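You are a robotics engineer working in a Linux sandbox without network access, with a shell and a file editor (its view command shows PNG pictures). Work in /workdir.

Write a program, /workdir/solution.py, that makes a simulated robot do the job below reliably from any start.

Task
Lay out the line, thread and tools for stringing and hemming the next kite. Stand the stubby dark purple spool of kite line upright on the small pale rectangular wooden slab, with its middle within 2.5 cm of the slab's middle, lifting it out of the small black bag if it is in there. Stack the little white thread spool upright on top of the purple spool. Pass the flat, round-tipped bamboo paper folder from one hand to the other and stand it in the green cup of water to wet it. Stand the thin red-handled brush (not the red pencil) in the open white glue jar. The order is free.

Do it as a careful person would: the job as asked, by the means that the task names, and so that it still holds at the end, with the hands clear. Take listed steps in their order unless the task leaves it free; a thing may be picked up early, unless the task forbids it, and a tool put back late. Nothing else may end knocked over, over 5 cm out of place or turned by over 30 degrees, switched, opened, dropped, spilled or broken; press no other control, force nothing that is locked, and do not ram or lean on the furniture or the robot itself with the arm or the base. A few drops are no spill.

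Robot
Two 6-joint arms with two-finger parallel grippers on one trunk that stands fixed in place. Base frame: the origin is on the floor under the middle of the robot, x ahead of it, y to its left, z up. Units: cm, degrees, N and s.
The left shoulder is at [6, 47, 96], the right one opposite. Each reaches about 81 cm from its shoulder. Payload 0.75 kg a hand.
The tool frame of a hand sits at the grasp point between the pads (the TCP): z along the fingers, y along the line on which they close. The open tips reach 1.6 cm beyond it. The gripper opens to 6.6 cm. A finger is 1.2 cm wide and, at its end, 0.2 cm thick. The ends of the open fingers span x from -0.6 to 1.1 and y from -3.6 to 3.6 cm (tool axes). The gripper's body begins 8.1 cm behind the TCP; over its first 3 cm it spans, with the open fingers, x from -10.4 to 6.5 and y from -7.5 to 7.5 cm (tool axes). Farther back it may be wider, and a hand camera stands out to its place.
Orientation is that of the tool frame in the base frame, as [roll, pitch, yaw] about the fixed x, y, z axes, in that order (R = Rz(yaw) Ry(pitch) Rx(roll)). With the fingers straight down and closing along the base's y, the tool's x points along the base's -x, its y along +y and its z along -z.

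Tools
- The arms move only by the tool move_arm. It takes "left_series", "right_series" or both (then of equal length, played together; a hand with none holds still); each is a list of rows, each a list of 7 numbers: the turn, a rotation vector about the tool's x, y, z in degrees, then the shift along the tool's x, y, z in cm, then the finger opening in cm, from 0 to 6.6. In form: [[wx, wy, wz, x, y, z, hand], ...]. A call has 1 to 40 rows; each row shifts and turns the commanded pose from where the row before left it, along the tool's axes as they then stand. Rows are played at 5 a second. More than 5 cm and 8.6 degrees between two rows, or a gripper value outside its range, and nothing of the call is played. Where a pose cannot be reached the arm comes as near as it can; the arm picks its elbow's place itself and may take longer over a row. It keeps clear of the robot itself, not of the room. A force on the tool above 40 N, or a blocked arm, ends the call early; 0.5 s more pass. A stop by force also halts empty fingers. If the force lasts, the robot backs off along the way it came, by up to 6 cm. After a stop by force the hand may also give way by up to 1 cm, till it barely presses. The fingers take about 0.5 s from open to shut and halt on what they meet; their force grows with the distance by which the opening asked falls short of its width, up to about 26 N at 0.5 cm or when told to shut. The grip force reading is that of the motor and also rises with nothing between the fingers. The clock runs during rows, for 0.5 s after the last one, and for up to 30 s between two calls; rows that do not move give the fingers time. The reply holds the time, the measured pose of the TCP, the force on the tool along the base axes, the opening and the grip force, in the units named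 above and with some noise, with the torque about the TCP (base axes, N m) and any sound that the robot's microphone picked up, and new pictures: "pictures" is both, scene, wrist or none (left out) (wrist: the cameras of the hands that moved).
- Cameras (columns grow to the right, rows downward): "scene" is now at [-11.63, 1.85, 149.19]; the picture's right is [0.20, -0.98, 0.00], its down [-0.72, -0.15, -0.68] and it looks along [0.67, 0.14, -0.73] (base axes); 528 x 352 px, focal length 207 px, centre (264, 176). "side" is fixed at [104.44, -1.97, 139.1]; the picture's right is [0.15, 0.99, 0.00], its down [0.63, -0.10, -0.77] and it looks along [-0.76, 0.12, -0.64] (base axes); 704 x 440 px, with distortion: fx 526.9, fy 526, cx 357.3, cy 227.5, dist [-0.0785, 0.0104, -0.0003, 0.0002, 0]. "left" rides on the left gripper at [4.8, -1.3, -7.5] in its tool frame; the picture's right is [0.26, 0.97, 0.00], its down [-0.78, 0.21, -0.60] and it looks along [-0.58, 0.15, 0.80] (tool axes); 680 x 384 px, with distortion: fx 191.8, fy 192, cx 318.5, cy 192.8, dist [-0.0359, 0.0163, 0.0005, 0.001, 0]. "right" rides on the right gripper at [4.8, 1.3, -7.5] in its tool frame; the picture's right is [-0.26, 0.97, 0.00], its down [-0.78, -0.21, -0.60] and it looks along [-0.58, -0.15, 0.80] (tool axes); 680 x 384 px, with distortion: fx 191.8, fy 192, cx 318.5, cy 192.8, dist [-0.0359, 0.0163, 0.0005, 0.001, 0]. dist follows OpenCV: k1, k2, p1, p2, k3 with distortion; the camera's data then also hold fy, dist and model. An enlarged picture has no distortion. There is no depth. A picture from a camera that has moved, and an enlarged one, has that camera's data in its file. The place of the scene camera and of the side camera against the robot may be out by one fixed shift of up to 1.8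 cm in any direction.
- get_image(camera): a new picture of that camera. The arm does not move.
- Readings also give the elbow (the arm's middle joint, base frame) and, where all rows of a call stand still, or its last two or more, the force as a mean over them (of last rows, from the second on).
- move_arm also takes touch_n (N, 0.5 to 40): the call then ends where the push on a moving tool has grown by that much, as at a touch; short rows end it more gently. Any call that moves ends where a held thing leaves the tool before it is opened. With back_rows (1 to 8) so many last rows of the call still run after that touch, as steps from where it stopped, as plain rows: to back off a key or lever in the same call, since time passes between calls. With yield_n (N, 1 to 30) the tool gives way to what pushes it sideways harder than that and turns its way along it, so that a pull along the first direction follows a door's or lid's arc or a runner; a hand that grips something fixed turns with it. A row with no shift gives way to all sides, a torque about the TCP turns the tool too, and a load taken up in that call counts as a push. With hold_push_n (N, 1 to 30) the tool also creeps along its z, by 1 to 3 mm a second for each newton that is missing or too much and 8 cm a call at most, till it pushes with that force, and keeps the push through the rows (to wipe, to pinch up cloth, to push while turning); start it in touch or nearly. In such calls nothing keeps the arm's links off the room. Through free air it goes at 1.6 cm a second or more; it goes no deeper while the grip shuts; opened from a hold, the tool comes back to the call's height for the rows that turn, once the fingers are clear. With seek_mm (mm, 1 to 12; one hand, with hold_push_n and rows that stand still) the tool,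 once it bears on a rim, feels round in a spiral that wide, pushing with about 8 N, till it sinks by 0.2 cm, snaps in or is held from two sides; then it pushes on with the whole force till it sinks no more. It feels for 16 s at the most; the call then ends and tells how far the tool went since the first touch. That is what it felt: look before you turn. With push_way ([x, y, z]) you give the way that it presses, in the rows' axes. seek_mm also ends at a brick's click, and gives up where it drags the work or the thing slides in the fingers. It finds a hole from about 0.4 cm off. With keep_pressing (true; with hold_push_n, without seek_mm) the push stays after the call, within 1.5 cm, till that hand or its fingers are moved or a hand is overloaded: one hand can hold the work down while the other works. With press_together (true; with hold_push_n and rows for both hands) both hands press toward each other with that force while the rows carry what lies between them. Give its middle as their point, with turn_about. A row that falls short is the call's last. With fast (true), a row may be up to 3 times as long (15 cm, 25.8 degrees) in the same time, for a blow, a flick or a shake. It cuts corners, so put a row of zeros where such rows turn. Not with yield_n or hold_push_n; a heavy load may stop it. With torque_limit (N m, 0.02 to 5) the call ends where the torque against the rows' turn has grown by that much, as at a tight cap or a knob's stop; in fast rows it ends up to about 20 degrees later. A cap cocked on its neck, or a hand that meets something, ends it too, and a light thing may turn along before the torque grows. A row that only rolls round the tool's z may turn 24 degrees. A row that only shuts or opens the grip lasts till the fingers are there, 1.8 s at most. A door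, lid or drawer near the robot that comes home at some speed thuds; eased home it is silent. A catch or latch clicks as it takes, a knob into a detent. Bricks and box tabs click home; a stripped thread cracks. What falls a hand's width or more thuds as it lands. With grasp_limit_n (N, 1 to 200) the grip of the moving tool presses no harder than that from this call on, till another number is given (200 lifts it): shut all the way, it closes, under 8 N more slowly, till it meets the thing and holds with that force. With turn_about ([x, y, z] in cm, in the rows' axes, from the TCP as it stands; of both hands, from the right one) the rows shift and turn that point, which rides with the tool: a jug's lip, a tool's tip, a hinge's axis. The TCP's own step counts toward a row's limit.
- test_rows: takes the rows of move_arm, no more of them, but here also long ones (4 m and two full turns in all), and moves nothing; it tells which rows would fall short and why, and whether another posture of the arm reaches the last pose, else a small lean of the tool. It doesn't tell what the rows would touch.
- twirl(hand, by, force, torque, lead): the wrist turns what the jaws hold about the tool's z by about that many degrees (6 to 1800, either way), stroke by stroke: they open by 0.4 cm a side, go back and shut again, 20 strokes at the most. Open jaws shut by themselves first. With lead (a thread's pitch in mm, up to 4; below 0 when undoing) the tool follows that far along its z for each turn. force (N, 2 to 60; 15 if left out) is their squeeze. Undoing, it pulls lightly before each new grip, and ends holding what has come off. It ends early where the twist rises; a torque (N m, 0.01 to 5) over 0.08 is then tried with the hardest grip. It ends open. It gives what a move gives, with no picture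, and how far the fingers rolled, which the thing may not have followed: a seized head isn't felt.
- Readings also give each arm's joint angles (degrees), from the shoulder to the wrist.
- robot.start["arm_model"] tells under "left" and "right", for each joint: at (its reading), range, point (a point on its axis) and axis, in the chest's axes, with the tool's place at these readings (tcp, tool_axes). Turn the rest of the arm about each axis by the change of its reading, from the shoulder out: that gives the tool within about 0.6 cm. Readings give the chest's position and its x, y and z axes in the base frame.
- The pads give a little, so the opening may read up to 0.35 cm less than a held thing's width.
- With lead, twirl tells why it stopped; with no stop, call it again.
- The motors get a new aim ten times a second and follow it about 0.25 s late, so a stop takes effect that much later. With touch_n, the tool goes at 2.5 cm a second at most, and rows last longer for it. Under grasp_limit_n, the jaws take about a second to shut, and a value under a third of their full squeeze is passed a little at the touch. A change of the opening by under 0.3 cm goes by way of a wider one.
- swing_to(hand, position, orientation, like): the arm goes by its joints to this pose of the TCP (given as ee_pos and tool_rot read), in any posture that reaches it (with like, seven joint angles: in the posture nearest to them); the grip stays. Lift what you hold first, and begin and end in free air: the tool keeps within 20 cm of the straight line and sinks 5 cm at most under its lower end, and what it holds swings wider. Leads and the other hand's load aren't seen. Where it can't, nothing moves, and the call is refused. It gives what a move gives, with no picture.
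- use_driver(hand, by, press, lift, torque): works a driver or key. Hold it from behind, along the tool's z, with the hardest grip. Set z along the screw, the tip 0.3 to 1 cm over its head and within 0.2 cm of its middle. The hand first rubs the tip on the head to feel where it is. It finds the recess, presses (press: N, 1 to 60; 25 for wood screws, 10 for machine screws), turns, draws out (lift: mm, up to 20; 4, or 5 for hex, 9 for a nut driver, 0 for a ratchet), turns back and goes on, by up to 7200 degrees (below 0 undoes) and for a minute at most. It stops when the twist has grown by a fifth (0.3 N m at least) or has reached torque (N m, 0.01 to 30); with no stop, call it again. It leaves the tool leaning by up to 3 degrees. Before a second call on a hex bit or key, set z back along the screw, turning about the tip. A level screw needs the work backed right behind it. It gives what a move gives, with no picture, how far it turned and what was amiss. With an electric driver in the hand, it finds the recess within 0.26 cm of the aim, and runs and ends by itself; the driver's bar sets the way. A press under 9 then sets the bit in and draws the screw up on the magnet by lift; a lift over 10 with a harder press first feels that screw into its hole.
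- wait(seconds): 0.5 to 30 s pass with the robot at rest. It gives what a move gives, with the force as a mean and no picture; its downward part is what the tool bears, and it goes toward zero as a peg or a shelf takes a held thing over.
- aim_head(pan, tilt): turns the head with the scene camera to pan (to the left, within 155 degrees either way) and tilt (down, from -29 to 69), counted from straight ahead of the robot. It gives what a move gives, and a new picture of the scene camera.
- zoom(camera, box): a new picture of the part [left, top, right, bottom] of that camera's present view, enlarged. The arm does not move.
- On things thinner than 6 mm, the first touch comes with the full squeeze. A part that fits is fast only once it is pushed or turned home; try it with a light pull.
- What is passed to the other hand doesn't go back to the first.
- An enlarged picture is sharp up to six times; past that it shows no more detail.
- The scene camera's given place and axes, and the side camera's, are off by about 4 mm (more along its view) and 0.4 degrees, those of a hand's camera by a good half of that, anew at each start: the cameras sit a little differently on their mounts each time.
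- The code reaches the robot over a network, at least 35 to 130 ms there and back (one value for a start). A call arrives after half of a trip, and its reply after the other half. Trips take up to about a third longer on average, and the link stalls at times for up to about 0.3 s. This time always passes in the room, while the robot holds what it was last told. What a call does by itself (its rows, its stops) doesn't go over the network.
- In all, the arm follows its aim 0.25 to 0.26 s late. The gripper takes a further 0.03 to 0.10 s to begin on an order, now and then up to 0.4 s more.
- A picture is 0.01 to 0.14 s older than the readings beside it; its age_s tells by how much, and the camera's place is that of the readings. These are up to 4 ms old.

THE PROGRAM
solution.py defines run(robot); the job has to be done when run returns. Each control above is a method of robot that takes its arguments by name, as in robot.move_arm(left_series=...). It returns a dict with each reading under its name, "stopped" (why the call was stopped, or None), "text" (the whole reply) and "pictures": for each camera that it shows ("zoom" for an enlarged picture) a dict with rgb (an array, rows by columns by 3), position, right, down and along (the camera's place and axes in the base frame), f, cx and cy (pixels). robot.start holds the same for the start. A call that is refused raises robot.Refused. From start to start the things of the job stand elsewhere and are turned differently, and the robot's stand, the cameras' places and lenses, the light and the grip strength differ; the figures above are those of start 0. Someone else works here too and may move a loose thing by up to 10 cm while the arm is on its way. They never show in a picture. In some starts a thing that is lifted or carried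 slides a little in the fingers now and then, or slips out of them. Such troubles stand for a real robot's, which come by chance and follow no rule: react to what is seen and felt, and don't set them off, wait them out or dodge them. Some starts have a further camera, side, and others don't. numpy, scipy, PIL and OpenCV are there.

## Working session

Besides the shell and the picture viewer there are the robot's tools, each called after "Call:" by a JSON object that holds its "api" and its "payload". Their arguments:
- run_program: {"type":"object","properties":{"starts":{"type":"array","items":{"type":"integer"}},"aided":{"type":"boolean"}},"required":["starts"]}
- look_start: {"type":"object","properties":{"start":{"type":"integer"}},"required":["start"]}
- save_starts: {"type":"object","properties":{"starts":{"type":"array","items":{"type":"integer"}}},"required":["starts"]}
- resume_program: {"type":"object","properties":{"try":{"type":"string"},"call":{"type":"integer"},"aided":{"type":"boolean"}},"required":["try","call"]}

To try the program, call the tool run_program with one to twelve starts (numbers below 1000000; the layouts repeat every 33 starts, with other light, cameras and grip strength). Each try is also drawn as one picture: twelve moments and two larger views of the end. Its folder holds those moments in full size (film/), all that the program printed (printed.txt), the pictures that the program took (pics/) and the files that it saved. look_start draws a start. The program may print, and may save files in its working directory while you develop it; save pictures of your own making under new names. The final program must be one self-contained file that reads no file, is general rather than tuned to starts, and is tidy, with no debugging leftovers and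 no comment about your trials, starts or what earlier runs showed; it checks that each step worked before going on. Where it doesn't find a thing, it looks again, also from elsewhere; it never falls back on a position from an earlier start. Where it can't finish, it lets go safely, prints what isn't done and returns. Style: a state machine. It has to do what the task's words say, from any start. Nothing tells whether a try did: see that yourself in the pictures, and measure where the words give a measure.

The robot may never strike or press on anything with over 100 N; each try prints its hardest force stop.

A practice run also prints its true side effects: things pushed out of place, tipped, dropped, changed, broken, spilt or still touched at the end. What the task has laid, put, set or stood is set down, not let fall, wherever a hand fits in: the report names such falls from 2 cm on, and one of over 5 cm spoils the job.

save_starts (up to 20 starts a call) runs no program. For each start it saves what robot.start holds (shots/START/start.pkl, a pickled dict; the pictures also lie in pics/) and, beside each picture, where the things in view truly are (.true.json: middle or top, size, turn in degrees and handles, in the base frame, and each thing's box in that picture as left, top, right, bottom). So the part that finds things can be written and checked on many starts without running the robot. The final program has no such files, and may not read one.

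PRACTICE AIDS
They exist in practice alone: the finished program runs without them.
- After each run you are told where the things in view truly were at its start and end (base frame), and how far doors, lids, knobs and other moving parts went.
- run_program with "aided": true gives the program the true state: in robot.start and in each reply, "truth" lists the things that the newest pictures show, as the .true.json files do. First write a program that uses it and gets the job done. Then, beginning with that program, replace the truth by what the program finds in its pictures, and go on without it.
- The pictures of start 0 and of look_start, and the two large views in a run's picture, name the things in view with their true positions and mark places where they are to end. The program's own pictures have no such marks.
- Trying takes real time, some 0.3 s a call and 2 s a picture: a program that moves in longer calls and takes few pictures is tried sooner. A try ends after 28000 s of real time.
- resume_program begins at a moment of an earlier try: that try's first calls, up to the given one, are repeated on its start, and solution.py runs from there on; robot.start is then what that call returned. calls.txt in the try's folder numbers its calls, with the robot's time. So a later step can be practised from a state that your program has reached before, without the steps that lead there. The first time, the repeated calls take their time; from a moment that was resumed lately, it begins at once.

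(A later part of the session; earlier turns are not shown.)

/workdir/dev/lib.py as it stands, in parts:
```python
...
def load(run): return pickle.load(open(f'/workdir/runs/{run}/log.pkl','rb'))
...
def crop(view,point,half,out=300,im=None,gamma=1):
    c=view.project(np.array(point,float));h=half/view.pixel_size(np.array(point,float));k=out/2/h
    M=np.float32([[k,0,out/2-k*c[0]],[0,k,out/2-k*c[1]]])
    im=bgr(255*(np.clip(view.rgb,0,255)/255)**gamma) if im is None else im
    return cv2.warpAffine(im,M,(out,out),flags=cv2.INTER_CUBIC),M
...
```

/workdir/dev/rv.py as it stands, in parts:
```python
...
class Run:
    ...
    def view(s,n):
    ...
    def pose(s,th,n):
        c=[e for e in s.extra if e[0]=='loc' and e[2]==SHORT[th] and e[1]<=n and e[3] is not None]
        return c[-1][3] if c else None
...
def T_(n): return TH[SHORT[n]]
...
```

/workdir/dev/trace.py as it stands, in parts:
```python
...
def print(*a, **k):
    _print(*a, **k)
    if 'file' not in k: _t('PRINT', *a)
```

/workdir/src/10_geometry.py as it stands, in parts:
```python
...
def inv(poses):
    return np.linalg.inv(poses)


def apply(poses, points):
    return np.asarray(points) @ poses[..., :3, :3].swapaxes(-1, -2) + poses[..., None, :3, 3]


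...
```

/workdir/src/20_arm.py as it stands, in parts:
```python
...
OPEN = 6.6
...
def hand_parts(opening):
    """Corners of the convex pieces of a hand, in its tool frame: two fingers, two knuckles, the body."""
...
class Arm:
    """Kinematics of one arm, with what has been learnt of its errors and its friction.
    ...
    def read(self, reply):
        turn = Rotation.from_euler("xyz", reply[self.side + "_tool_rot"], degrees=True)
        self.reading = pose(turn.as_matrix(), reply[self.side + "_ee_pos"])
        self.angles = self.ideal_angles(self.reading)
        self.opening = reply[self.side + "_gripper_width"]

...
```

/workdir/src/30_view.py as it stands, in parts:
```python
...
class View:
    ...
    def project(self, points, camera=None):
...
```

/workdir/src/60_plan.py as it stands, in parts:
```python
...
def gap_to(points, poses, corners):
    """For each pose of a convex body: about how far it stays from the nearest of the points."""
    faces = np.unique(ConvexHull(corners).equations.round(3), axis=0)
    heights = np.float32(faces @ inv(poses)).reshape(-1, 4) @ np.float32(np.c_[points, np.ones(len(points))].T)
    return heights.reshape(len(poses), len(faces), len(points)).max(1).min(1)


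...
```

```bash
cd /workdir && sed -n '26,175p' runs/025_start405/trace.txt | cut -c1-170
```

```text
 24   plan brush right inf 
 26 == PLACE brush left cpu 10
 27   move left 1 [53.56 16.68 94.62] tilt 71 head 84 err [ 0.02  0.04 -0.44] slack 22 HELD [5.25 0.04 4.42] 78/159
 28   learn left [-0.07 -0.05 -0.05  0.08  0.06  0.07] res 0.58 sd 1.01
 29   refit 0.35 [  4.42  -0.05   1.76   0.86 102.22  -0.85] w 0.56 HELD [0.87 0.04 2.58] 2/159
 29   loc glue jar True 0.79 [53.12 17.56 76.40] ax[0.00 0.00 1.00] d0.10
 29 == PLACE brush left cpu 11
 30 STOP stopped in row 28 (left hand): the held thing left the tool; the commanded pose is now the measured one
 30 SOUND heard: thud
 30 PRINT Setback: the left arm fell short: stopped in row 28 (left hand): the held thing left the tool; the commanded pose is now the measured one
 30 == RECOVER brush left cpu 11
 31   grip left 0.0
 32   grip left 2.79
 33   move left 1 [ 51.78  19.98 102.83] tilt 28 head -76 err [0.35 0.18 0.72] slack 25 
 34 == SURVEY brush left cpu 11
 35   move left 1 [ 38.00  42.00 100.00] tilt 20 head -75 err [-0.06  0.04  0.37] slack 55 
 36   learn left [ 0.05 -0.01 -0.02 -0.01  0.02 -0.06] res 0.04 sd 0.13
 37   learn right [ 0.10 -0.06 -0.03 -0.01  0.07  0.08] res 0.17 sd 0.36
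 41   loc slab True 0.95 [39.50 -5.63 72.25] ax[0.00 0.00 1.00] d0.01
 41   loc cup True 0.74 [47.59 31.08 76.05] ax[0.00 0.00 1.00] d0.02
 41   loc glue jar True 0.74 [53.15 17.58 76.40] ax[0.00 0.00 1.00] d0.03
 41   loc purple spool True 0.63 [ 56.31 -20.55  73.80] ax[0.00 0.00 1.00] d0.05
 41   loc white spool True 0.83 [26.86 -3.89 73.95] ax[0.00 0.00 1.00] d0.02
 41   loc paper folder True 0.82 [ 36.93 -22.96  72.13] ax[-0.94 -0.33  0.00] d0.02
 41   loc brush True 0.49 [50.95 23.02 72.15] ax[0.41 0.91 0.00] d21.65
 41   bag [ 54.75 -18.50  74.30] [0.07 0.08 0.00]
 41 == CHOOSE brush left cpu 14
 41   plan brush left 2.89 tilt 48 head -114 hold 8.1
 41   plan brush right inf 
 41 == PICK brush left cpu 14
 42   move left 2 [54.29 30.35 80.50] tilt 48 head -114 err [0.28 0.10 0.77] slack 15 
 43   learn left [ 0.04 -0.06  0.16  0.08  0.01 -0.13] res 0.09 sd 0.23
 44   loc cup True 0.40 [48.03 31.13 76.21] ax[ 0.08 -0.01  1.00] d0.48
 44   loc brush True 0.40 [51.24 22.69 72.15] ax[0.45 0.89 0.00] d0.44
 45   move left 1 [54.90 29.87 75.44] tilt 48 head -117 err [-0.01  0.10 -0.32] slack 4 
 47   loc cup False 0.14  
 47   loc brush True 0.56 [50.23 20.84 72.15] ax[0.43 0.90 0.00] d2.11
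 47 == CHOOSE brush left cpu 16
 47   plan brush left inf 
 47   plan brush right inf 
 47   plan paper folder right 2.56 tilt 0 head 20 hold -4.3
 47 == PICK paper folder right cpu 17
 48   move left 2 [ 38.00  42.00 100.00] tilt 20 head -75 err [-0.16  0.14  0.02] slack 55 
 49   move right 1 [ 40.98 -21.52  80.40] tilt 0 head 20 err [0.51 0.28 0.52] slack 37 
 50   learn right [-0.11 -0.06  0.07 -0.01  0.01  0.11] res 0.24 sd 0.53
 51   loc paper folder True 0.84 [ 36.89 -22.97  72.13] ax[-0.94 -0.33  0.00] d0.05
 52   move right 1 [ 40.94 -21.53  75.26] tilt 0 head 20 err [0.08 0.01 0.23] slack 30 
 53   learn right [-0.02  0.01 -0.05 -0.03  0.03  0.10] res 0.28 sd 0.66
 54   loc paper folder True 0.83 [ 36.74 -23.00  72.13] ax[-0.94 -0.34  0.00] d0.15
 55   move right 2 [ 40.79 -21.56  73.40] tilt 0 head 20 err [0.18 0.02 0.09] slack 29 
 56   grip right 2.08
 57   move right 1 [ 41.01 -21.52  76.51] tilt 0 head 20 err [-0.01  0.14 -0.07] slack 33 HELD [-0.13  0.04  0.07] 0/2
 57 == HAND_OVER paper folder right cpu 18
 58   learn right [-0.00 -0.02 -0.05 -0.04  0.04  0.03] res 0.53 sd 0.99
 59   refit 0.80 [-0.14  0.01  0.15 -0.09 -0.74  0.53] w 2.08 HELD [-0.00  0.05 -0.12] 1/2
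 60   move right 2 [41.64  1.56 79.48] tilt 36 head -89 err [ 0.07 -0.11 -0.27] slack 21 HELD [ 0.16 -0.07  0.12] 35/33
 62   move left 2 [41.29 16.39 87.76] tilt 55 head -180 err [ 0.02 -0.04 -0.12] slack 34 HELD [ 0.05 -0.02  0.12] 35/33
 63   learn left [-0.02 -0.00 -0.03  0.24  0.10  0.16] res 0.16 sd 0.22
 64   refit 0.49 [ 0.01  0.11  0.11 -0.02 -1.76 -0.07] w 2.08 HELD [ 0.05 -0.13  0.01] 33/33
 65   move left 1 [41.42 14.75 86.07] tilt 57 head -180 err [0.09 0.01 0.11] slack 34 HELD [ 0.13 -0.13  0.05] 33/33
 66   learn left [ 0.00  0.01  0.00  0.04 -0.02 -0.01] res 0.08 sd 0.27
 67   refit 0.55 [-0.02  0.05  0.07  0.56 -0.13  0.10] w 2.08 HELD [ 0.15 -0.18 -0.02] 33/33
 68   move left 2 [41.52 11.02 83.53] tilt 57 head -180 err [ 0.15  0.19 -0.14] slack 31 HELD [ 0.14 -0.18 -0.04] 33/33
 69   move left 1 [41.52 11.04 83.51] tilt 57 head -180 err [-0.22  0.09 -0.27] slack 31 HELD [ 0.15 -0.18 -0.07] 33/33
 70   move left 1 [41.52 11.04 83.51] tilt 57 head -180 err [ 0.06 -0.02  0.03] slack 31 HELD [ 0.16 -0.18 -0.08] 33/33
 71   grip left 0.62
 72   grip right 4.28
 73   move right 1 [41.73 -2.44 84.85] tilt 35 head -89 err [ 0.26 -0.05 -0.37] slack 29 HELD [-0.19  0.30 -0.06] 33/33
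 73 == PLACE paper folder left cpu 19
 74   move right 1 [ 42.00 -37.00 100.00] tilt 20 head 70 err [-0.05  0.09  0.56] slack 53 HELD [-0.19  0.33 -0.09] 33/33
 75   move left 3 [48.97 33.39 95.76] tilt 11 head 120 err [-0.29 -0.13 -0.06] slack 46 HELD [-0.20  0.24 -0.14] 79/80
 76   learn left [-0.01 -0.02  0.05  0.06 -0.11  0.05] res 0.56 sd 0.45
 77   refit 0.76 [-0.16  0.18 -0.33 -0.17 -0.59  0.01] w 0.59 HELD [-0.06  0.04  0.24] 79/80
 77   loc cup True 0.26 [47.21 28.46 75.74] ax[0.12 0.09 0.99] d2.84
 77 == PLACE paper folder left cpu 20
 79   move left 3 [48.32 30.37 94.99] tilt 11 head -120 err [-0.16  0.07 -0.18] slack 47 HELD [-0.02  0.14  0.45] 79/90
 80   learn left [-0.02 -0.01  0.00  0.06 -0.03 -0.08] res 0.47 sd 0.42
 81   refit 0.70 [-0.13  0.01  0.00  0.63  0.12  0.85] w 0.59 HELD [0.13 0.14 0.45] 79/90
 81   loc cup True 0.43 [47.20 28.46 75.74] ax[0.12 0.09 0.99] d0.01
 82   move left 2 [48.39 30.67 90.93] tilt 11 head -119 err [ 0.39 -0.12  0.92] slack 46 HELD [-0.29  0.29  0.29] 79/86
 83   learn left [-0.02 -0.01  0.05  0.04 -0.04 -0.08] res 0.30 sd 0.39
 84   loc cup False 0.25  
 85   move left 1 [48.50 30.86 84.89] tilt 11 head -119 err [-0.23  0.11 -0.42] slack 40 HELD [-1.06  0.25  0.03] 79/90
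 86   grip left 4.31
 87   move left 1 [48.90 32.06 91.23] tilt 11 head -119 err [-0.22  0.04 -0.71] slack 44 
 87 == SURVEY paper folder left cpu 22
 88   move left 1 [ 38.00  42.00 100.00] tilt 20 head -75 err [-0.40  0.06 -0.23] slack 55 
 89   learn left [ 0.02  0.00 -0.05 -0.06  0.05  0.03] res 0.09 sd 0.20
 90   learn right [-0.02  0.07  0.07 -0.02 -0.18 -0.03] res 0.26 sd 0.38
 94   loc slab True 0.94 [37.89  1.10 72.25] ax[0.00 0.00 1.00] d6.92
 94   loc cup True 0.22 [30.46 42.13 75.98] ax[0.03 0.18 0.98] d21.62
 94   loc glue jar True 0.78 [53.14 17.56 76.40] ax[0.00 0.00 1.00] d0.02
 94   loc purple spool True 0.63 [ 56.29 -20.55  73.80] ax[0.00 0.00 1.00] d0.02
 94   loc white spool True 0.84 [26.85 -3.90 73.95] ax[0.00 0.00 1.00] d0.01
 94   loc paper folder False 0.47  
 94   loc brush True 0.70 [50.35 21.12 72.15] ax[0.44 0.90 0.00] d0.31
 94   bag [ 54.72 -18.49  74.30] [0.05 0.09 0.00]
 94 == CHOOSE paper folder left cpu 30
 94 == SEARCH paper folder left cpu 30
 95   move left 1 [46.00 24.00 96.00] tilt 0 head -110 err [-0.20 -0.01 -0.21] slack 48 
 96   learn left [-0.02 -0.02  0.00  0.01 -0.03  0.04] res 0.08 sd 0.21
 96   loc paper folder False 0.40  
 97   move left 1 [40.00 12.00 95.00] tilt 5 head 0 err [-0.01 -0.07 -0.26] slack 39 
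 98   learn left [ 0.04  0.05 -0.04  0.07  0.10  0.05] res 0.10 sd 0.16
 98   loc paper folder False 0.62  
 99   move left 1 [ 38.00  42.00 100.00] tilt 20 head -75 err [-0.29 -0.15 -0.04] slack 55 
100   move right 1 [38.00 -8.00 94.00] tilt 5 head 0 err [ 0.08  0.12 -0.01] slack 33 
101   learn right [-0.06 -0.01  0.03 -0.03 -0.04 -0.09] res 0.13 sd 0.30
101   loc paper folder False 0.50  
102   move right 1 [ 54.00 -18.00  94.00] tilt 5 head 60 err [ 0.00 -0.10  0.07] slack 19 
103   learn right [ 0.00  0.02  0.01 -0.01 -0.03 -0.06] res 0.12 sd 0.42
103   loc paper folder False 0.53  
103 == CHOOSE paper folder left cpu 35
103   plan brush left 2.63 tilt 48 head -116 hold 8.1
103   plan brush right inf 
103 == PICK brush left cpu 35
104   move right 1 [ 42.00 -37.00 100.00] tilt 20 head 70 err [-0.09  0.14  0.46] slack 54 
105   move left 2 [53.85 28.37 80.50] tilt 48 head -116 err [ 0.10  0.15 -0.29] slack 13 
106   learn left [ 0.02 -0.01  0.05 -0.04 -0.06 -0.03] res 0.09 sd 0.28
107   loc brush True 0.72 [50.36 21.19 72.15] ax[0.44 0.90 0.00] d0.07
108   move left 1 [53.92 28.41 75.44] tilt 48 head -116 err [-0.02 -0.09 -0.13] slack 7 
110   loc brush True 0.70 [50.36 21.19 72.15] ax[0.44 0.90 0.00] d0.00
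111   move left 2 [53.90 28.42 73.50] tilt 48 head -116 err [0.08 0.16 0.10] slack 4 
112   grip left 0.59
113   move left 1 [54.01 28.60 76.57] tilt 48 head -117 err [-0.41  0.21 -1.24] slack 7 HELD [-0.03  0.13  0.09] 0/171
113 == PLACE brush left cpu 36
115   move left 3 [ 52.78  15.59 100.39] tilt 31 head 103 err [-0.05 -0.00 -1.03] slack 43 HELD [0.06 0.13 0.25] 78/100
116   learn left [-0.06 -0.03 -0.07  0.02  0.09  0.04] res 0.12 sd 0.37
117   refit 0.76 [ 0.12  0.09  0.20 -0.20  0.85 -0.18] w 0.59 HELD [-0.04 -0.03 -0.00] 79/100
117   loc glue jar True 0.79 [53.13 17.56 76.40] ax[0.00 0.00 1.00] d0.01
118   move left 2 [52.79 15.84 96.11] tilt 31 head 103 err [-0.07  0.05  0.08] slack 41 HELD [ 0.04 -0.09  0.04] 79/100
119   learn left [-0.03 -0.02 -0.04 -0.03 -0.01  0.06] res 0.15 sd 0.30
121   move left 1 [52.79 16.08 89.52] tilt 31 head 103 err [-0.05  0.11  0.11] slack 32 HELD [ 0.06 -0.17 -0.01] 79/100
122   grip left 2.79
123   move left 1 [51.60 19.64 95.58] tilt 30 head 103 err [-0.15  0.00 -0.70] slack 39 
123 == SURVEY brush left cpu 36
124   move left 1 [ 38.00  42.00 100.00] tilt 20 head -75 err [0.01 0.03 0.29] slack 55 
125   learn left [ 0.04  0.02  0.04  0.03 -0.13  0.00] res 0.08 sd 0.23
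126   learn right [-0.02  0.04  0.01 -0.03 -0.08  0.02] res 0.17 sd 0.38
130   loc slab True 0.94 [37.90  1.10 72.25] ax[0.00 0.00 1.00] d0.01
130   loc cup True 0.46 [30.43 42.14 75.98] ax[0.03 0.18 0.98] d0.03
130   loc glue jar True 0.75 [53.16 17.54 76.40] ax[0.00 0.00 1.00] d0.03
130   loc purple spool True 0.62 [ 56.27 -20.56  73.80] ax[0.00 0.00 1.00] d0.02
130   loc white spool True 0.85 [26.86 -3.88 73.95] ax[0.00 0.00 1.00] d0.02
130   loc paper folder True 0.56 [29.50 40.82 78.32] ax[-0.43 -0.41  0.80] d21.22
130   loc brush True 0.65 [53.30 15.75 80.61] ax[ 0.04 -0.30  0.95] d0.80
130   bag [ 54.74 -18.45  74.30] [0.07 0.13 0.00]
130 == CHOOSE brush left cpu 42
130   plan purple spool left inf 
130   plan purple spool right 1.74 tilt 16 head 0 hold 1.4
```

View /workdir/runs/025_start405/film.png

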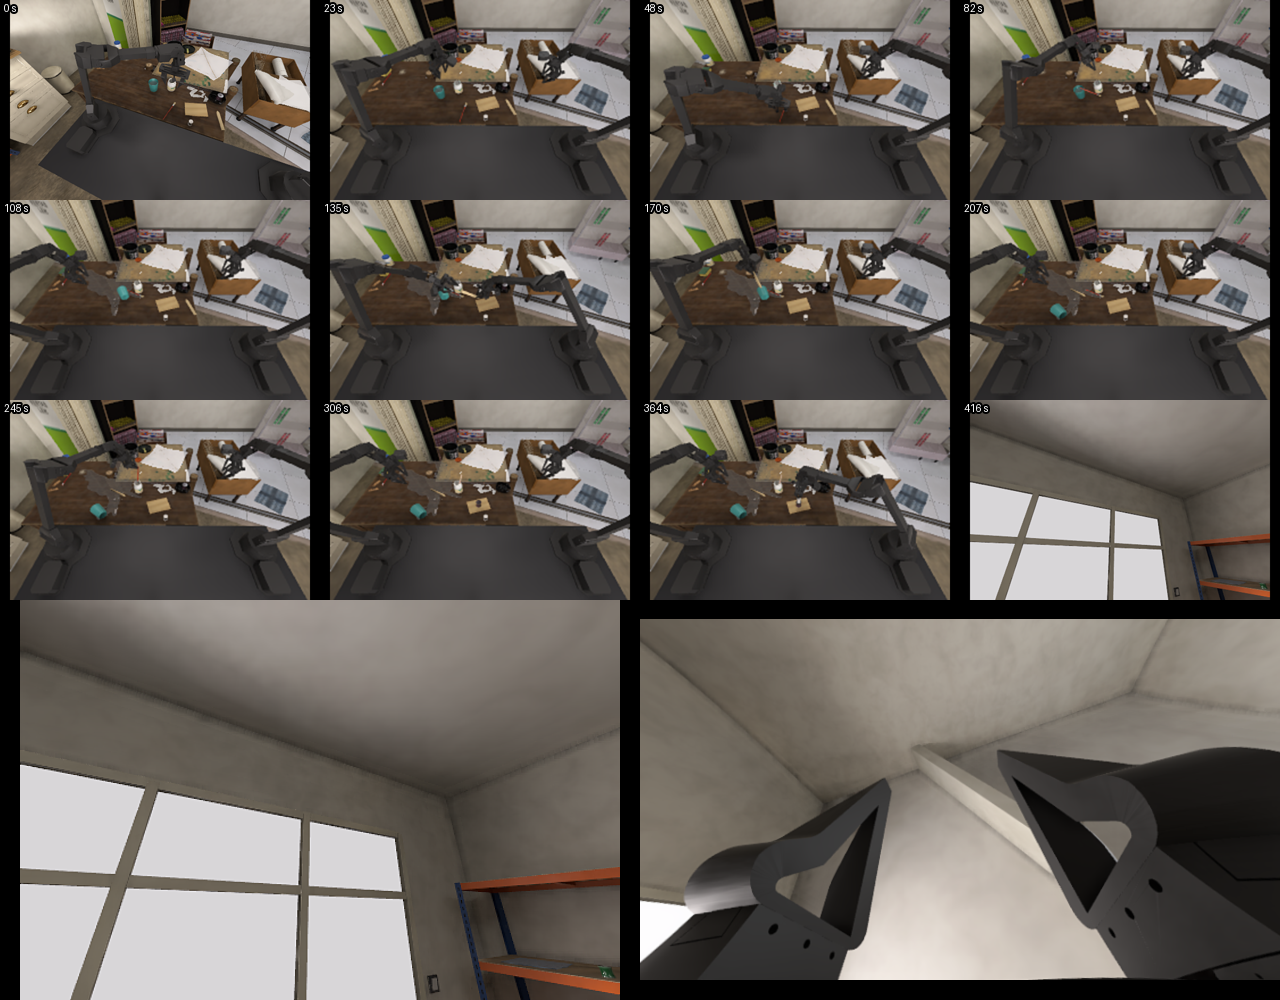

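```bash
cd /workdir && sed -n '/^class Bench/,$p' src/50_things.py; cat > /tmp/t.py <<'E'
exec(open('/workdir/dev/rv.py').read())
R=Run('025_start405')
arm=Arm(pickle.load(open('/workdir/runs/021_start405/log.pkl','rb'))[0],'left')
R.log=[None]*24+R.log
cup=T_('cup');cp=R.pose('cup',41);jp=R.pose('jar',41)
ims=[]
for h,z in ((43,44),(46,47)):
    tool=R.view(h).pose@inv(arm.camera)
    for o in (OPEN,2.3):
        print(h,o,'cup',[round(float(gap_to(apply(cp,cup.body),tool[None],p)[0]),2) for p in hand_parts(o)],'jar',[round(float(gap_to(apply(jp,T_('jar').body),tool[None],p)[0]),2) for p in hand_parts(o)])
    v=R.view(z)
    im,M=crop(v,cp[:3,3]+[3,0,5],17,600,gamma=.7);ims.append(im.copy())
    for p in hand_parts(OPEN if h==43 else 2.3):
        q=np.int32(np.c_[v.project(apply(tool,p)),np.ones(len(p))]@M.T)
        cv2.polylines(im,[cv2.convexHull(q)],True,(0,255,0),1,cv2.LINE_AA)
    ims.append(im)
cv2.imwrite('/tmp/a.png',np.vstack([np.hstack(ims[:2]),np.hstack(ims[2:])]))
E
python /tmp/t.py
```

```text
class Bench:
    """Where the things on the table were last seen."""

    def __init__(self, rig):
        self.rig = rig
        self.things = make_things()
        self.slab, self.cup, self.jar, self.purple, self.white, self.folder, self.brush = self.things
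        self.vessels = {self.folder: self.cup, self.brush: self.jar}
        self.bag = Bag(rig)

    def support(self, points, border=0.0):
        """The height of the table or the slab at these points."""
        if self.slab.pose is None:
            return np.full(len(points), TABLE)
        over = (np.abs(apply(inv(self.slab.pose), points)) < self.slab.half + border)[:, :2].all(-1)
        return np.where(over, self.slab.top[2], TABLE)

    def ground(self, thing, reach):
        """The points on which a thing may rest, within some reach of where it was."""
        points = self.rig.table.points[self.rig.table.top]
        if thing is not self.slab:
            points[:, 2] = self.support(points)
        if thing is self.white and self.purple.seen and self.purple.stands:
            points = np.vstack([points, self.purple.top + lattice(*[np.arange(-1.6, 1.7, 0.4)] * 2, [0])])
        return points if thing.pose is None else points[length((points - thing.place)[:, :2]) < reach]

    def in_vessel(self, stick, views, bar):
        """The fit of a stick that leans in its vessel, scored so that a match at the bar just counts."""
        poses = stick.leaning(self.vessels[stick])
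        match, at = stick.upper_end().best_of(views, poses, [0.2, 0.2, 0.2, 0.03, 0.03, 0.1], sifting=3)
        return match + stick.least - bar, at

    def sightings(self, thing, views, reach):
        """Fits of a thing, the likeliest first: where it was, at rest anywhere, in its vessel."""
        known = thing.pose is not None
        put_in = known and thing.is_stick and thing.stands
        if known:
            yield self.in_vessel(thing, views, 0.32) if put_in else thing.fit(views, thing.pose, thing.sliding)
        for view in views:
            yield thing.best_of(sorted(views, key=lambda other: other is not view),
                                thing.resting(view, self.ground(thing, reach)), thing.sliding)
        if known and not put_in and thing.is_stick and self.vessels[thing].seen:
            yield self.in_vessel(thing, views, 0.45)

    def locate(self, thing, views, reach=np.inf, margin=0.0):
        """Finds a thing in the views; tells whether they show it."""
        best = 0, None
        for sighting in self.sightings(thing, views, reach):
            best = best_fit([best, sighting])
            if best[0] > thing.least + 0.2:
                break
        if best[1] is None:
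            return False
        if len(views) > 1 and best[0] < 0.7:
            propped = thing.fit(views, best[1], [0.3, 0.3, 0.3] + [0.25 / thing.half.max()] * 3)
            best = propped if propped[0] > best[0] + 0.12 else best
        if thing is self.purple and self.bag.gap(best[1][:3, 3]) < 0:
            margin -= 0.1  # the bag may hide nearly all of it
        if best[0] > thing.least + margin:
            thing.pose = best[1]
        return best[0] > thing.least + margin

    def review(self, views, needed, held):
        """Finds the needed thing anew, and any other that has left its place; tells if one has."""
        moved = False
        for thing in self.things:
            if thing is held or not thing.seen or thing.is_stick and thing.stands:
                continue
            before = thing.pose
            gone = thing.matcher(views, before)(before, 0.15, credit=1) < thing.least - 0.05
            if thing is needed:
                if not self.locate(thing, views, reach=13 if gone else 3) and gone:
                    raise Setback(f"the {thing.name} is no longer in sight")
            elif gone:
                self.locate(thing, views, reach=13, margin=0.12)
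            moved |= length(thing.place - before[:3, 3]) > 0.8 or thing.pose[:3, 2] @ before[:3, 2] < 0.98
        return moved

    def obstacles(self, ignored=None, with_bag=True):
        """Points to keep the hands off: the things, the bag and the robot's own stand."""
        points = [apply(thing.pose, thing.body) for thing in self.things
                  if thing.pose is not None and thing is not ignored]
        if with_bag and self.bag.rim is not None:
            points += [self.bag.rim, self.bag.rim + Bag.WAIST * Z]
        for arm in self.rig.arms.values():
            points += [arm.plate(np.linspace(0, 1.2, 24), [PLATE_FRONT]),
                       arm.shoulder + arm.offset + turned((9, -9), (8, -4), (8, 1))[::3]]
        return np.vstack(points)


43 6.6 cup [-0.13, 6.6, 2.49, 9.05, 6.89, 6.89, 10.39] jar [6.58, 6.31, 12.27, 10.43, 14.83, 14.83, 18.33]
43 2.3 cup [1.72, 4.45, 2.57, 7.48, 6.89, 6.89, 10.39] jar [6.31, 6.31, 11.34, 10.43, 14.83, 14.83, 18.33]
46 6.6 cup [0.38, 6.85, 0.63, 7.15, 2.82, 3.12, 6.32] jar [5.9, 5.79, 10.05, 8.45, 10.21, 10.21, 13.71]
46 2.3 cup [1.26, 4.83, 0.97, 5.0, 2.82, 3.12, 6.32] jar [5.79, 5.79, 8.79, 8.45, 10.21, 10.21, 13.71]
```

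View /tmp/a.png

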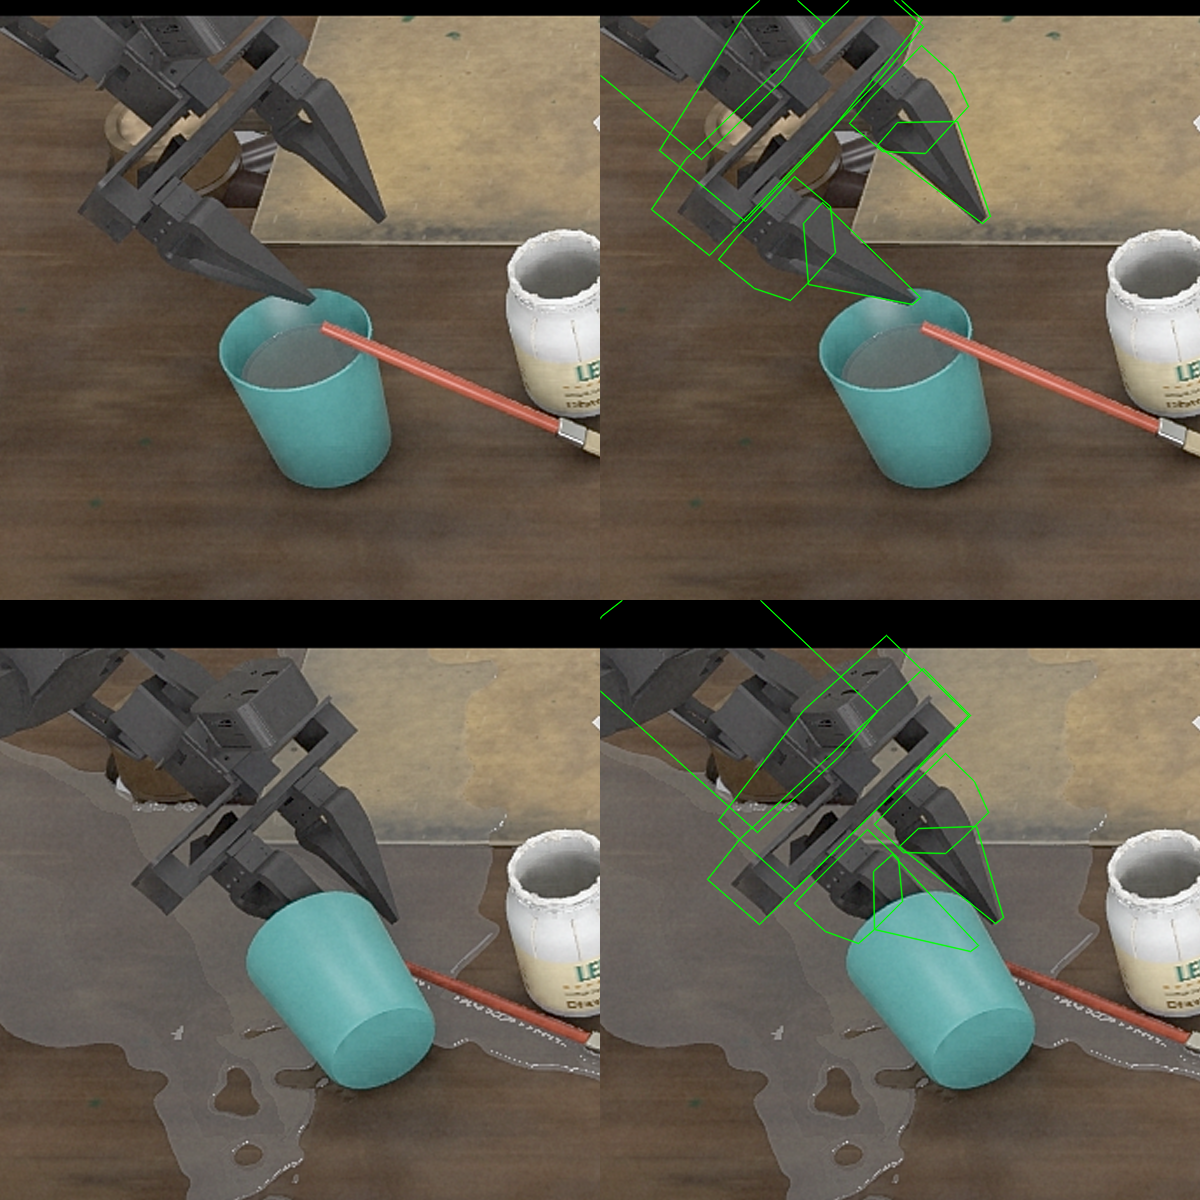

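```bash
cd /workdir && sed -n '/^def make_things/,/^class Bag/p' src/50_things.py; sed -n 24,122p src/10_geometry.py | grep -A3 "^def " | grep -v '^--' | grep -v '^$' | cut -c1-130; cat dev/tsurvey.py; cat dev/tfalse.py; nproc
```

```text
def make_things():
    slab = Thing("slab", 0.55,
                 [(lattice([-5.5, 5.5], [-8, 8], [0.45]), "pale", 1),
                  (lattice([-5.5, 5.5], [-8, 8], [-0.45]), None, 0.3)],
                 [(about(Z, circle(8)), [(4 * X + 6 * Y, "pale"), (-4 * X, "pale")])])
    cup = Thing("cup", 0.35,
                [(turned((3.1, -4.25), (3.85, 4.25)), "green", 1), (turned((3.8, 4.25)), "green", 1)],
                [([np.eye(3)], [(-3 * Z, "green")])])
    jar = Thing("glue jar", 0.38,
                [(turned((3.0, -4.6), (3.38, -4.2), (3.38, 2.0), (2.8, 3.0)), "light", 1),
                 (turned((2.8, 4.55)), "light", 0.6), (turned((2.4, 4.6)), None, 0.6)],
                [([np.eye(3)], [(0 * Z, "light")])])
    purple = spool("purple spool", 0.25, 2.1, 1.85, 0.8, 4.0, "purple", "mauve")
    white = spool("white spool", 0.42, 1.4, 1.25, 0.33, 4.3, "white", "white")
    flank = np.array([[0, 1.05, 7.45], [0, 1.05, -5.7], [0, 0.8, -6.6], [0, 0.3, -7.4]])
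    folder = Thing("paper folder", 0.54,
                   [(np.vstack([flank, flank * [1, -1, 1]]) + X * face, "pale", 1) for face in (-0.33, 0.33)],
                   [(lying(circle(5)), [(5 * Z, "pale"), (-5 * Z, "pale")])])
    head = np.vstack([lattice([-0.3, 0.3], [-0.5, 0.5], [-4.7]), lattice([-0.2, 0.2], [-0.62, 0.62], [-8.65])])
    brush = Thing("brush", 0.35,
                  [(turned((0.35, -4.7), (0.28, 8.65)), "red", 1), (head, "light", 1.5)],
                  [(lying(circle(5)), [(along * Z, "red")]) for along in (-3, 5)])
    return slab, cup, jar, purple, white, folder, brush


class Bag:
def rot(vector):
    """Rotation matrices from rotation vectors."""
    vector = np.array(vector, float)
    flat = Rotation.from_rotvec(vector.reshape(-1, 3)).as_matrix()
def about(axis, angle):
    return rot(np.asarray(angle, float)[..., None] * axis)
def rotvec(matrix):
    return Rotation.from_matrix(matrix).as_rotvec()
def pose(turn=np.eye(3), place=(0, 0, 0)):
    """4 x 4 poses; either part may be a stack."""
    turn, place = np.asarray(turn), np.asarray(place)
    out = np.zeros(np.broadcast_shapes(turn.shape[:-2], place.shape[:-1]) + (4, 4))
def inv(poses):
    return np.linalg.inv(poses)
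def apply(poses, points):
    return np.asarray(points) @ poses[..., :3, :3].swapaxes(-1, -2) + poses[..., None, :3, 3]
def shifted(poses, by):
    return pose(place=by) @ poses
def difference(a, b):
    """Shift and rotation vector that lead from pose b to pose a."""
    return np.r_[a[:3, 3] - b[:3, 3], rotvec(a[:3, :3] @ b[:3, :3].T)]
def length(vectors):
    return np.linalg.norm(vectors, axis=-1)
def unit(vectors):
    return vectors / np.maximum(length(vectors), 1e-9)[..., None]
def bearing(vectors):
    return np.arctan2(vectors[..., 1], vectors[..., 0])
def level(angle):
    """Horizontal unit vectors at these bearings."""
    angle = np.asarray(angle, float)
    return np.stack([np.cos(angle), np.sin(angle), np.zeros_like(angle)], -1)
def combinations(*choices):
    """One flat array for each list of choices; together they run through all combinations."""
    return [a.ravel() for a in np.meshgrid(*choices, indexing="ij")]
def lattice(xs, ys, zs):
    return np.stack(combinations(xs, ys, zs), -1).astype(float)
def circle(step):
    """Angles all round, this many degrees apart."""
    return np.arange(0, 360, step) * DEG
def filled(corners, spacing=1.5):
    """Points about this far apart throughout a convex body, its edges included."""
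    corners = corners[::len(corners) // 40 + 1]
    a, b = np.triu_indices(len(corners))
def hand_turn(heading, tilt):
    """Tool axes with level jaws and the fingers tilted from straight down toward the heading."""
    return about(Z, heading) @ about(Y, -np.asarray(tilt)) @ np.diag([-1.0, 1.0, -1.0])
def climb(score, spread, rounds=6, tries=160):
    """Maximises a vectorised score near zero by a random search that narrows."""
    dice = np.random.default_rng(0)
    best, spread = np.zeros(len(spread)), np.array(spread, float)
"""replay of all surveys with the present source"""
exec(open('/workdir/dev/rv.py').read())
from multiprocessing import Pool
LAST=[0];_bf=best_fit
def best_fit(f):
    r=_bf(f);LAST[0]=r[0];return r
def surveys(R): return [n for n in sorted(R.vinfo) if n>7 and R.vinfo[n][5][1]>800]
def job(d):
    R=Run(d.split('/')[-1]);out=[]
    S=surveys(R);B=bench_of(R,16)
    for th in B.things: th.pose=None;th.seen=False
    B.slab.pose=R.pose('slab',16)
    fr=np.polyfit([complex(*R.truth(k,16)['centre'][:2]) for k in SHORT],[complex(*R.pose(k,16)[:2,3]) for k in SHORT],1) if all(R.pose(k,16) is not None for k in SHORT) else [1,complex(*(R.pose('slab',16)[:2,3]-R.truth('slab',16)['centre'][:2]))]
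    for n in S[:7]:
        V=[R.view(k) for k in (n,n-5,n-4)]
        for k,th in zip(SHORT,B.things):
            t=R.truth(k,n);c=np.polyval(fr,complex(*t['centre'][:2]));c=np.array([c.real,c.imag,t['centre'][2]])
            if th.is_stick and c[2]>76: th.pose=pose(place=c)
            t0=time.process_time()
            th.seen=B.locate(th,V)
            out.append((k,bool(th.is_stick and c[2]>76),round(LAST[0],2),'%s/%d'%(R.name[-3:],n),round(float(length(th.place-c)),1) if th.seen else 99,time.process_time()-t0))
        R.cache={}
    return out
cv2.setNumThreads(1)
import time
rows=sorted(sum(Pool(2).map(job,sorted(sum([glob.glob('/workdir/runs/'+a) for a in sys.argv[1:]],[]))),[]))
for key in sorted({r[:2] for r in rows}):
    rr=[r for r in rows if r[:2]==key]
    print(key,len(rr),'med',rr[len(rr)//2][2],'t%.1f'%np.mean([r[5] for r in rr]),*['%.2f@%s'%r[2:4] for r in rr[:5]],'OFF',[r[2:5] for r in rr if r[4]>1.5])
"""lying search for the folder and slab, true and false scores"""
exec(open('/workdir/dev/rv.py').read())
from multiprocessing import Pool
def surveys(R): return [n for n in sorted(R.vinfo) if n>7 and R.vinfo[n][5][1]>800]
def job(d):
    R=Run(d.split('/')[-1]);out=[]
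    S=surveys(R);B=bench_of(R,16);th=B.folder
    for n in [S[0],S[-1]]+([67,110] if '284' in d else []):
        V=[R.view(k) for k in (n,n-5,n-4)];t=R.truth('folder',n);th.pose=None
        m,at=best_fit(B.sightings(th,V,np.inf))
        c=np.array(t['centre'])-R.truth('slab',16)['centre']+B.slab.place
        out.append((t['centre'][2]<76,round(m,2),'%s/%d'%(R.name[-3:],n),bool(at is not None and length(at[:3,3]-c)<1.5)))
    return out
cv2.setNumThreads(1)
rows=sorted(sum(Pool(2).map(job,sorted(sum([glob.glob('/workdir/runs/'+a) for a in sys.argv[1:]],[]))),[]))
print('lying',*['%.2f@%s%s'%(r[1],r[2],'' if r[3] else '!') for r in rows if r[0]])
print('false',*['%.2f@%s'%r[1:3] for r in rows if not r[0]])
2
```

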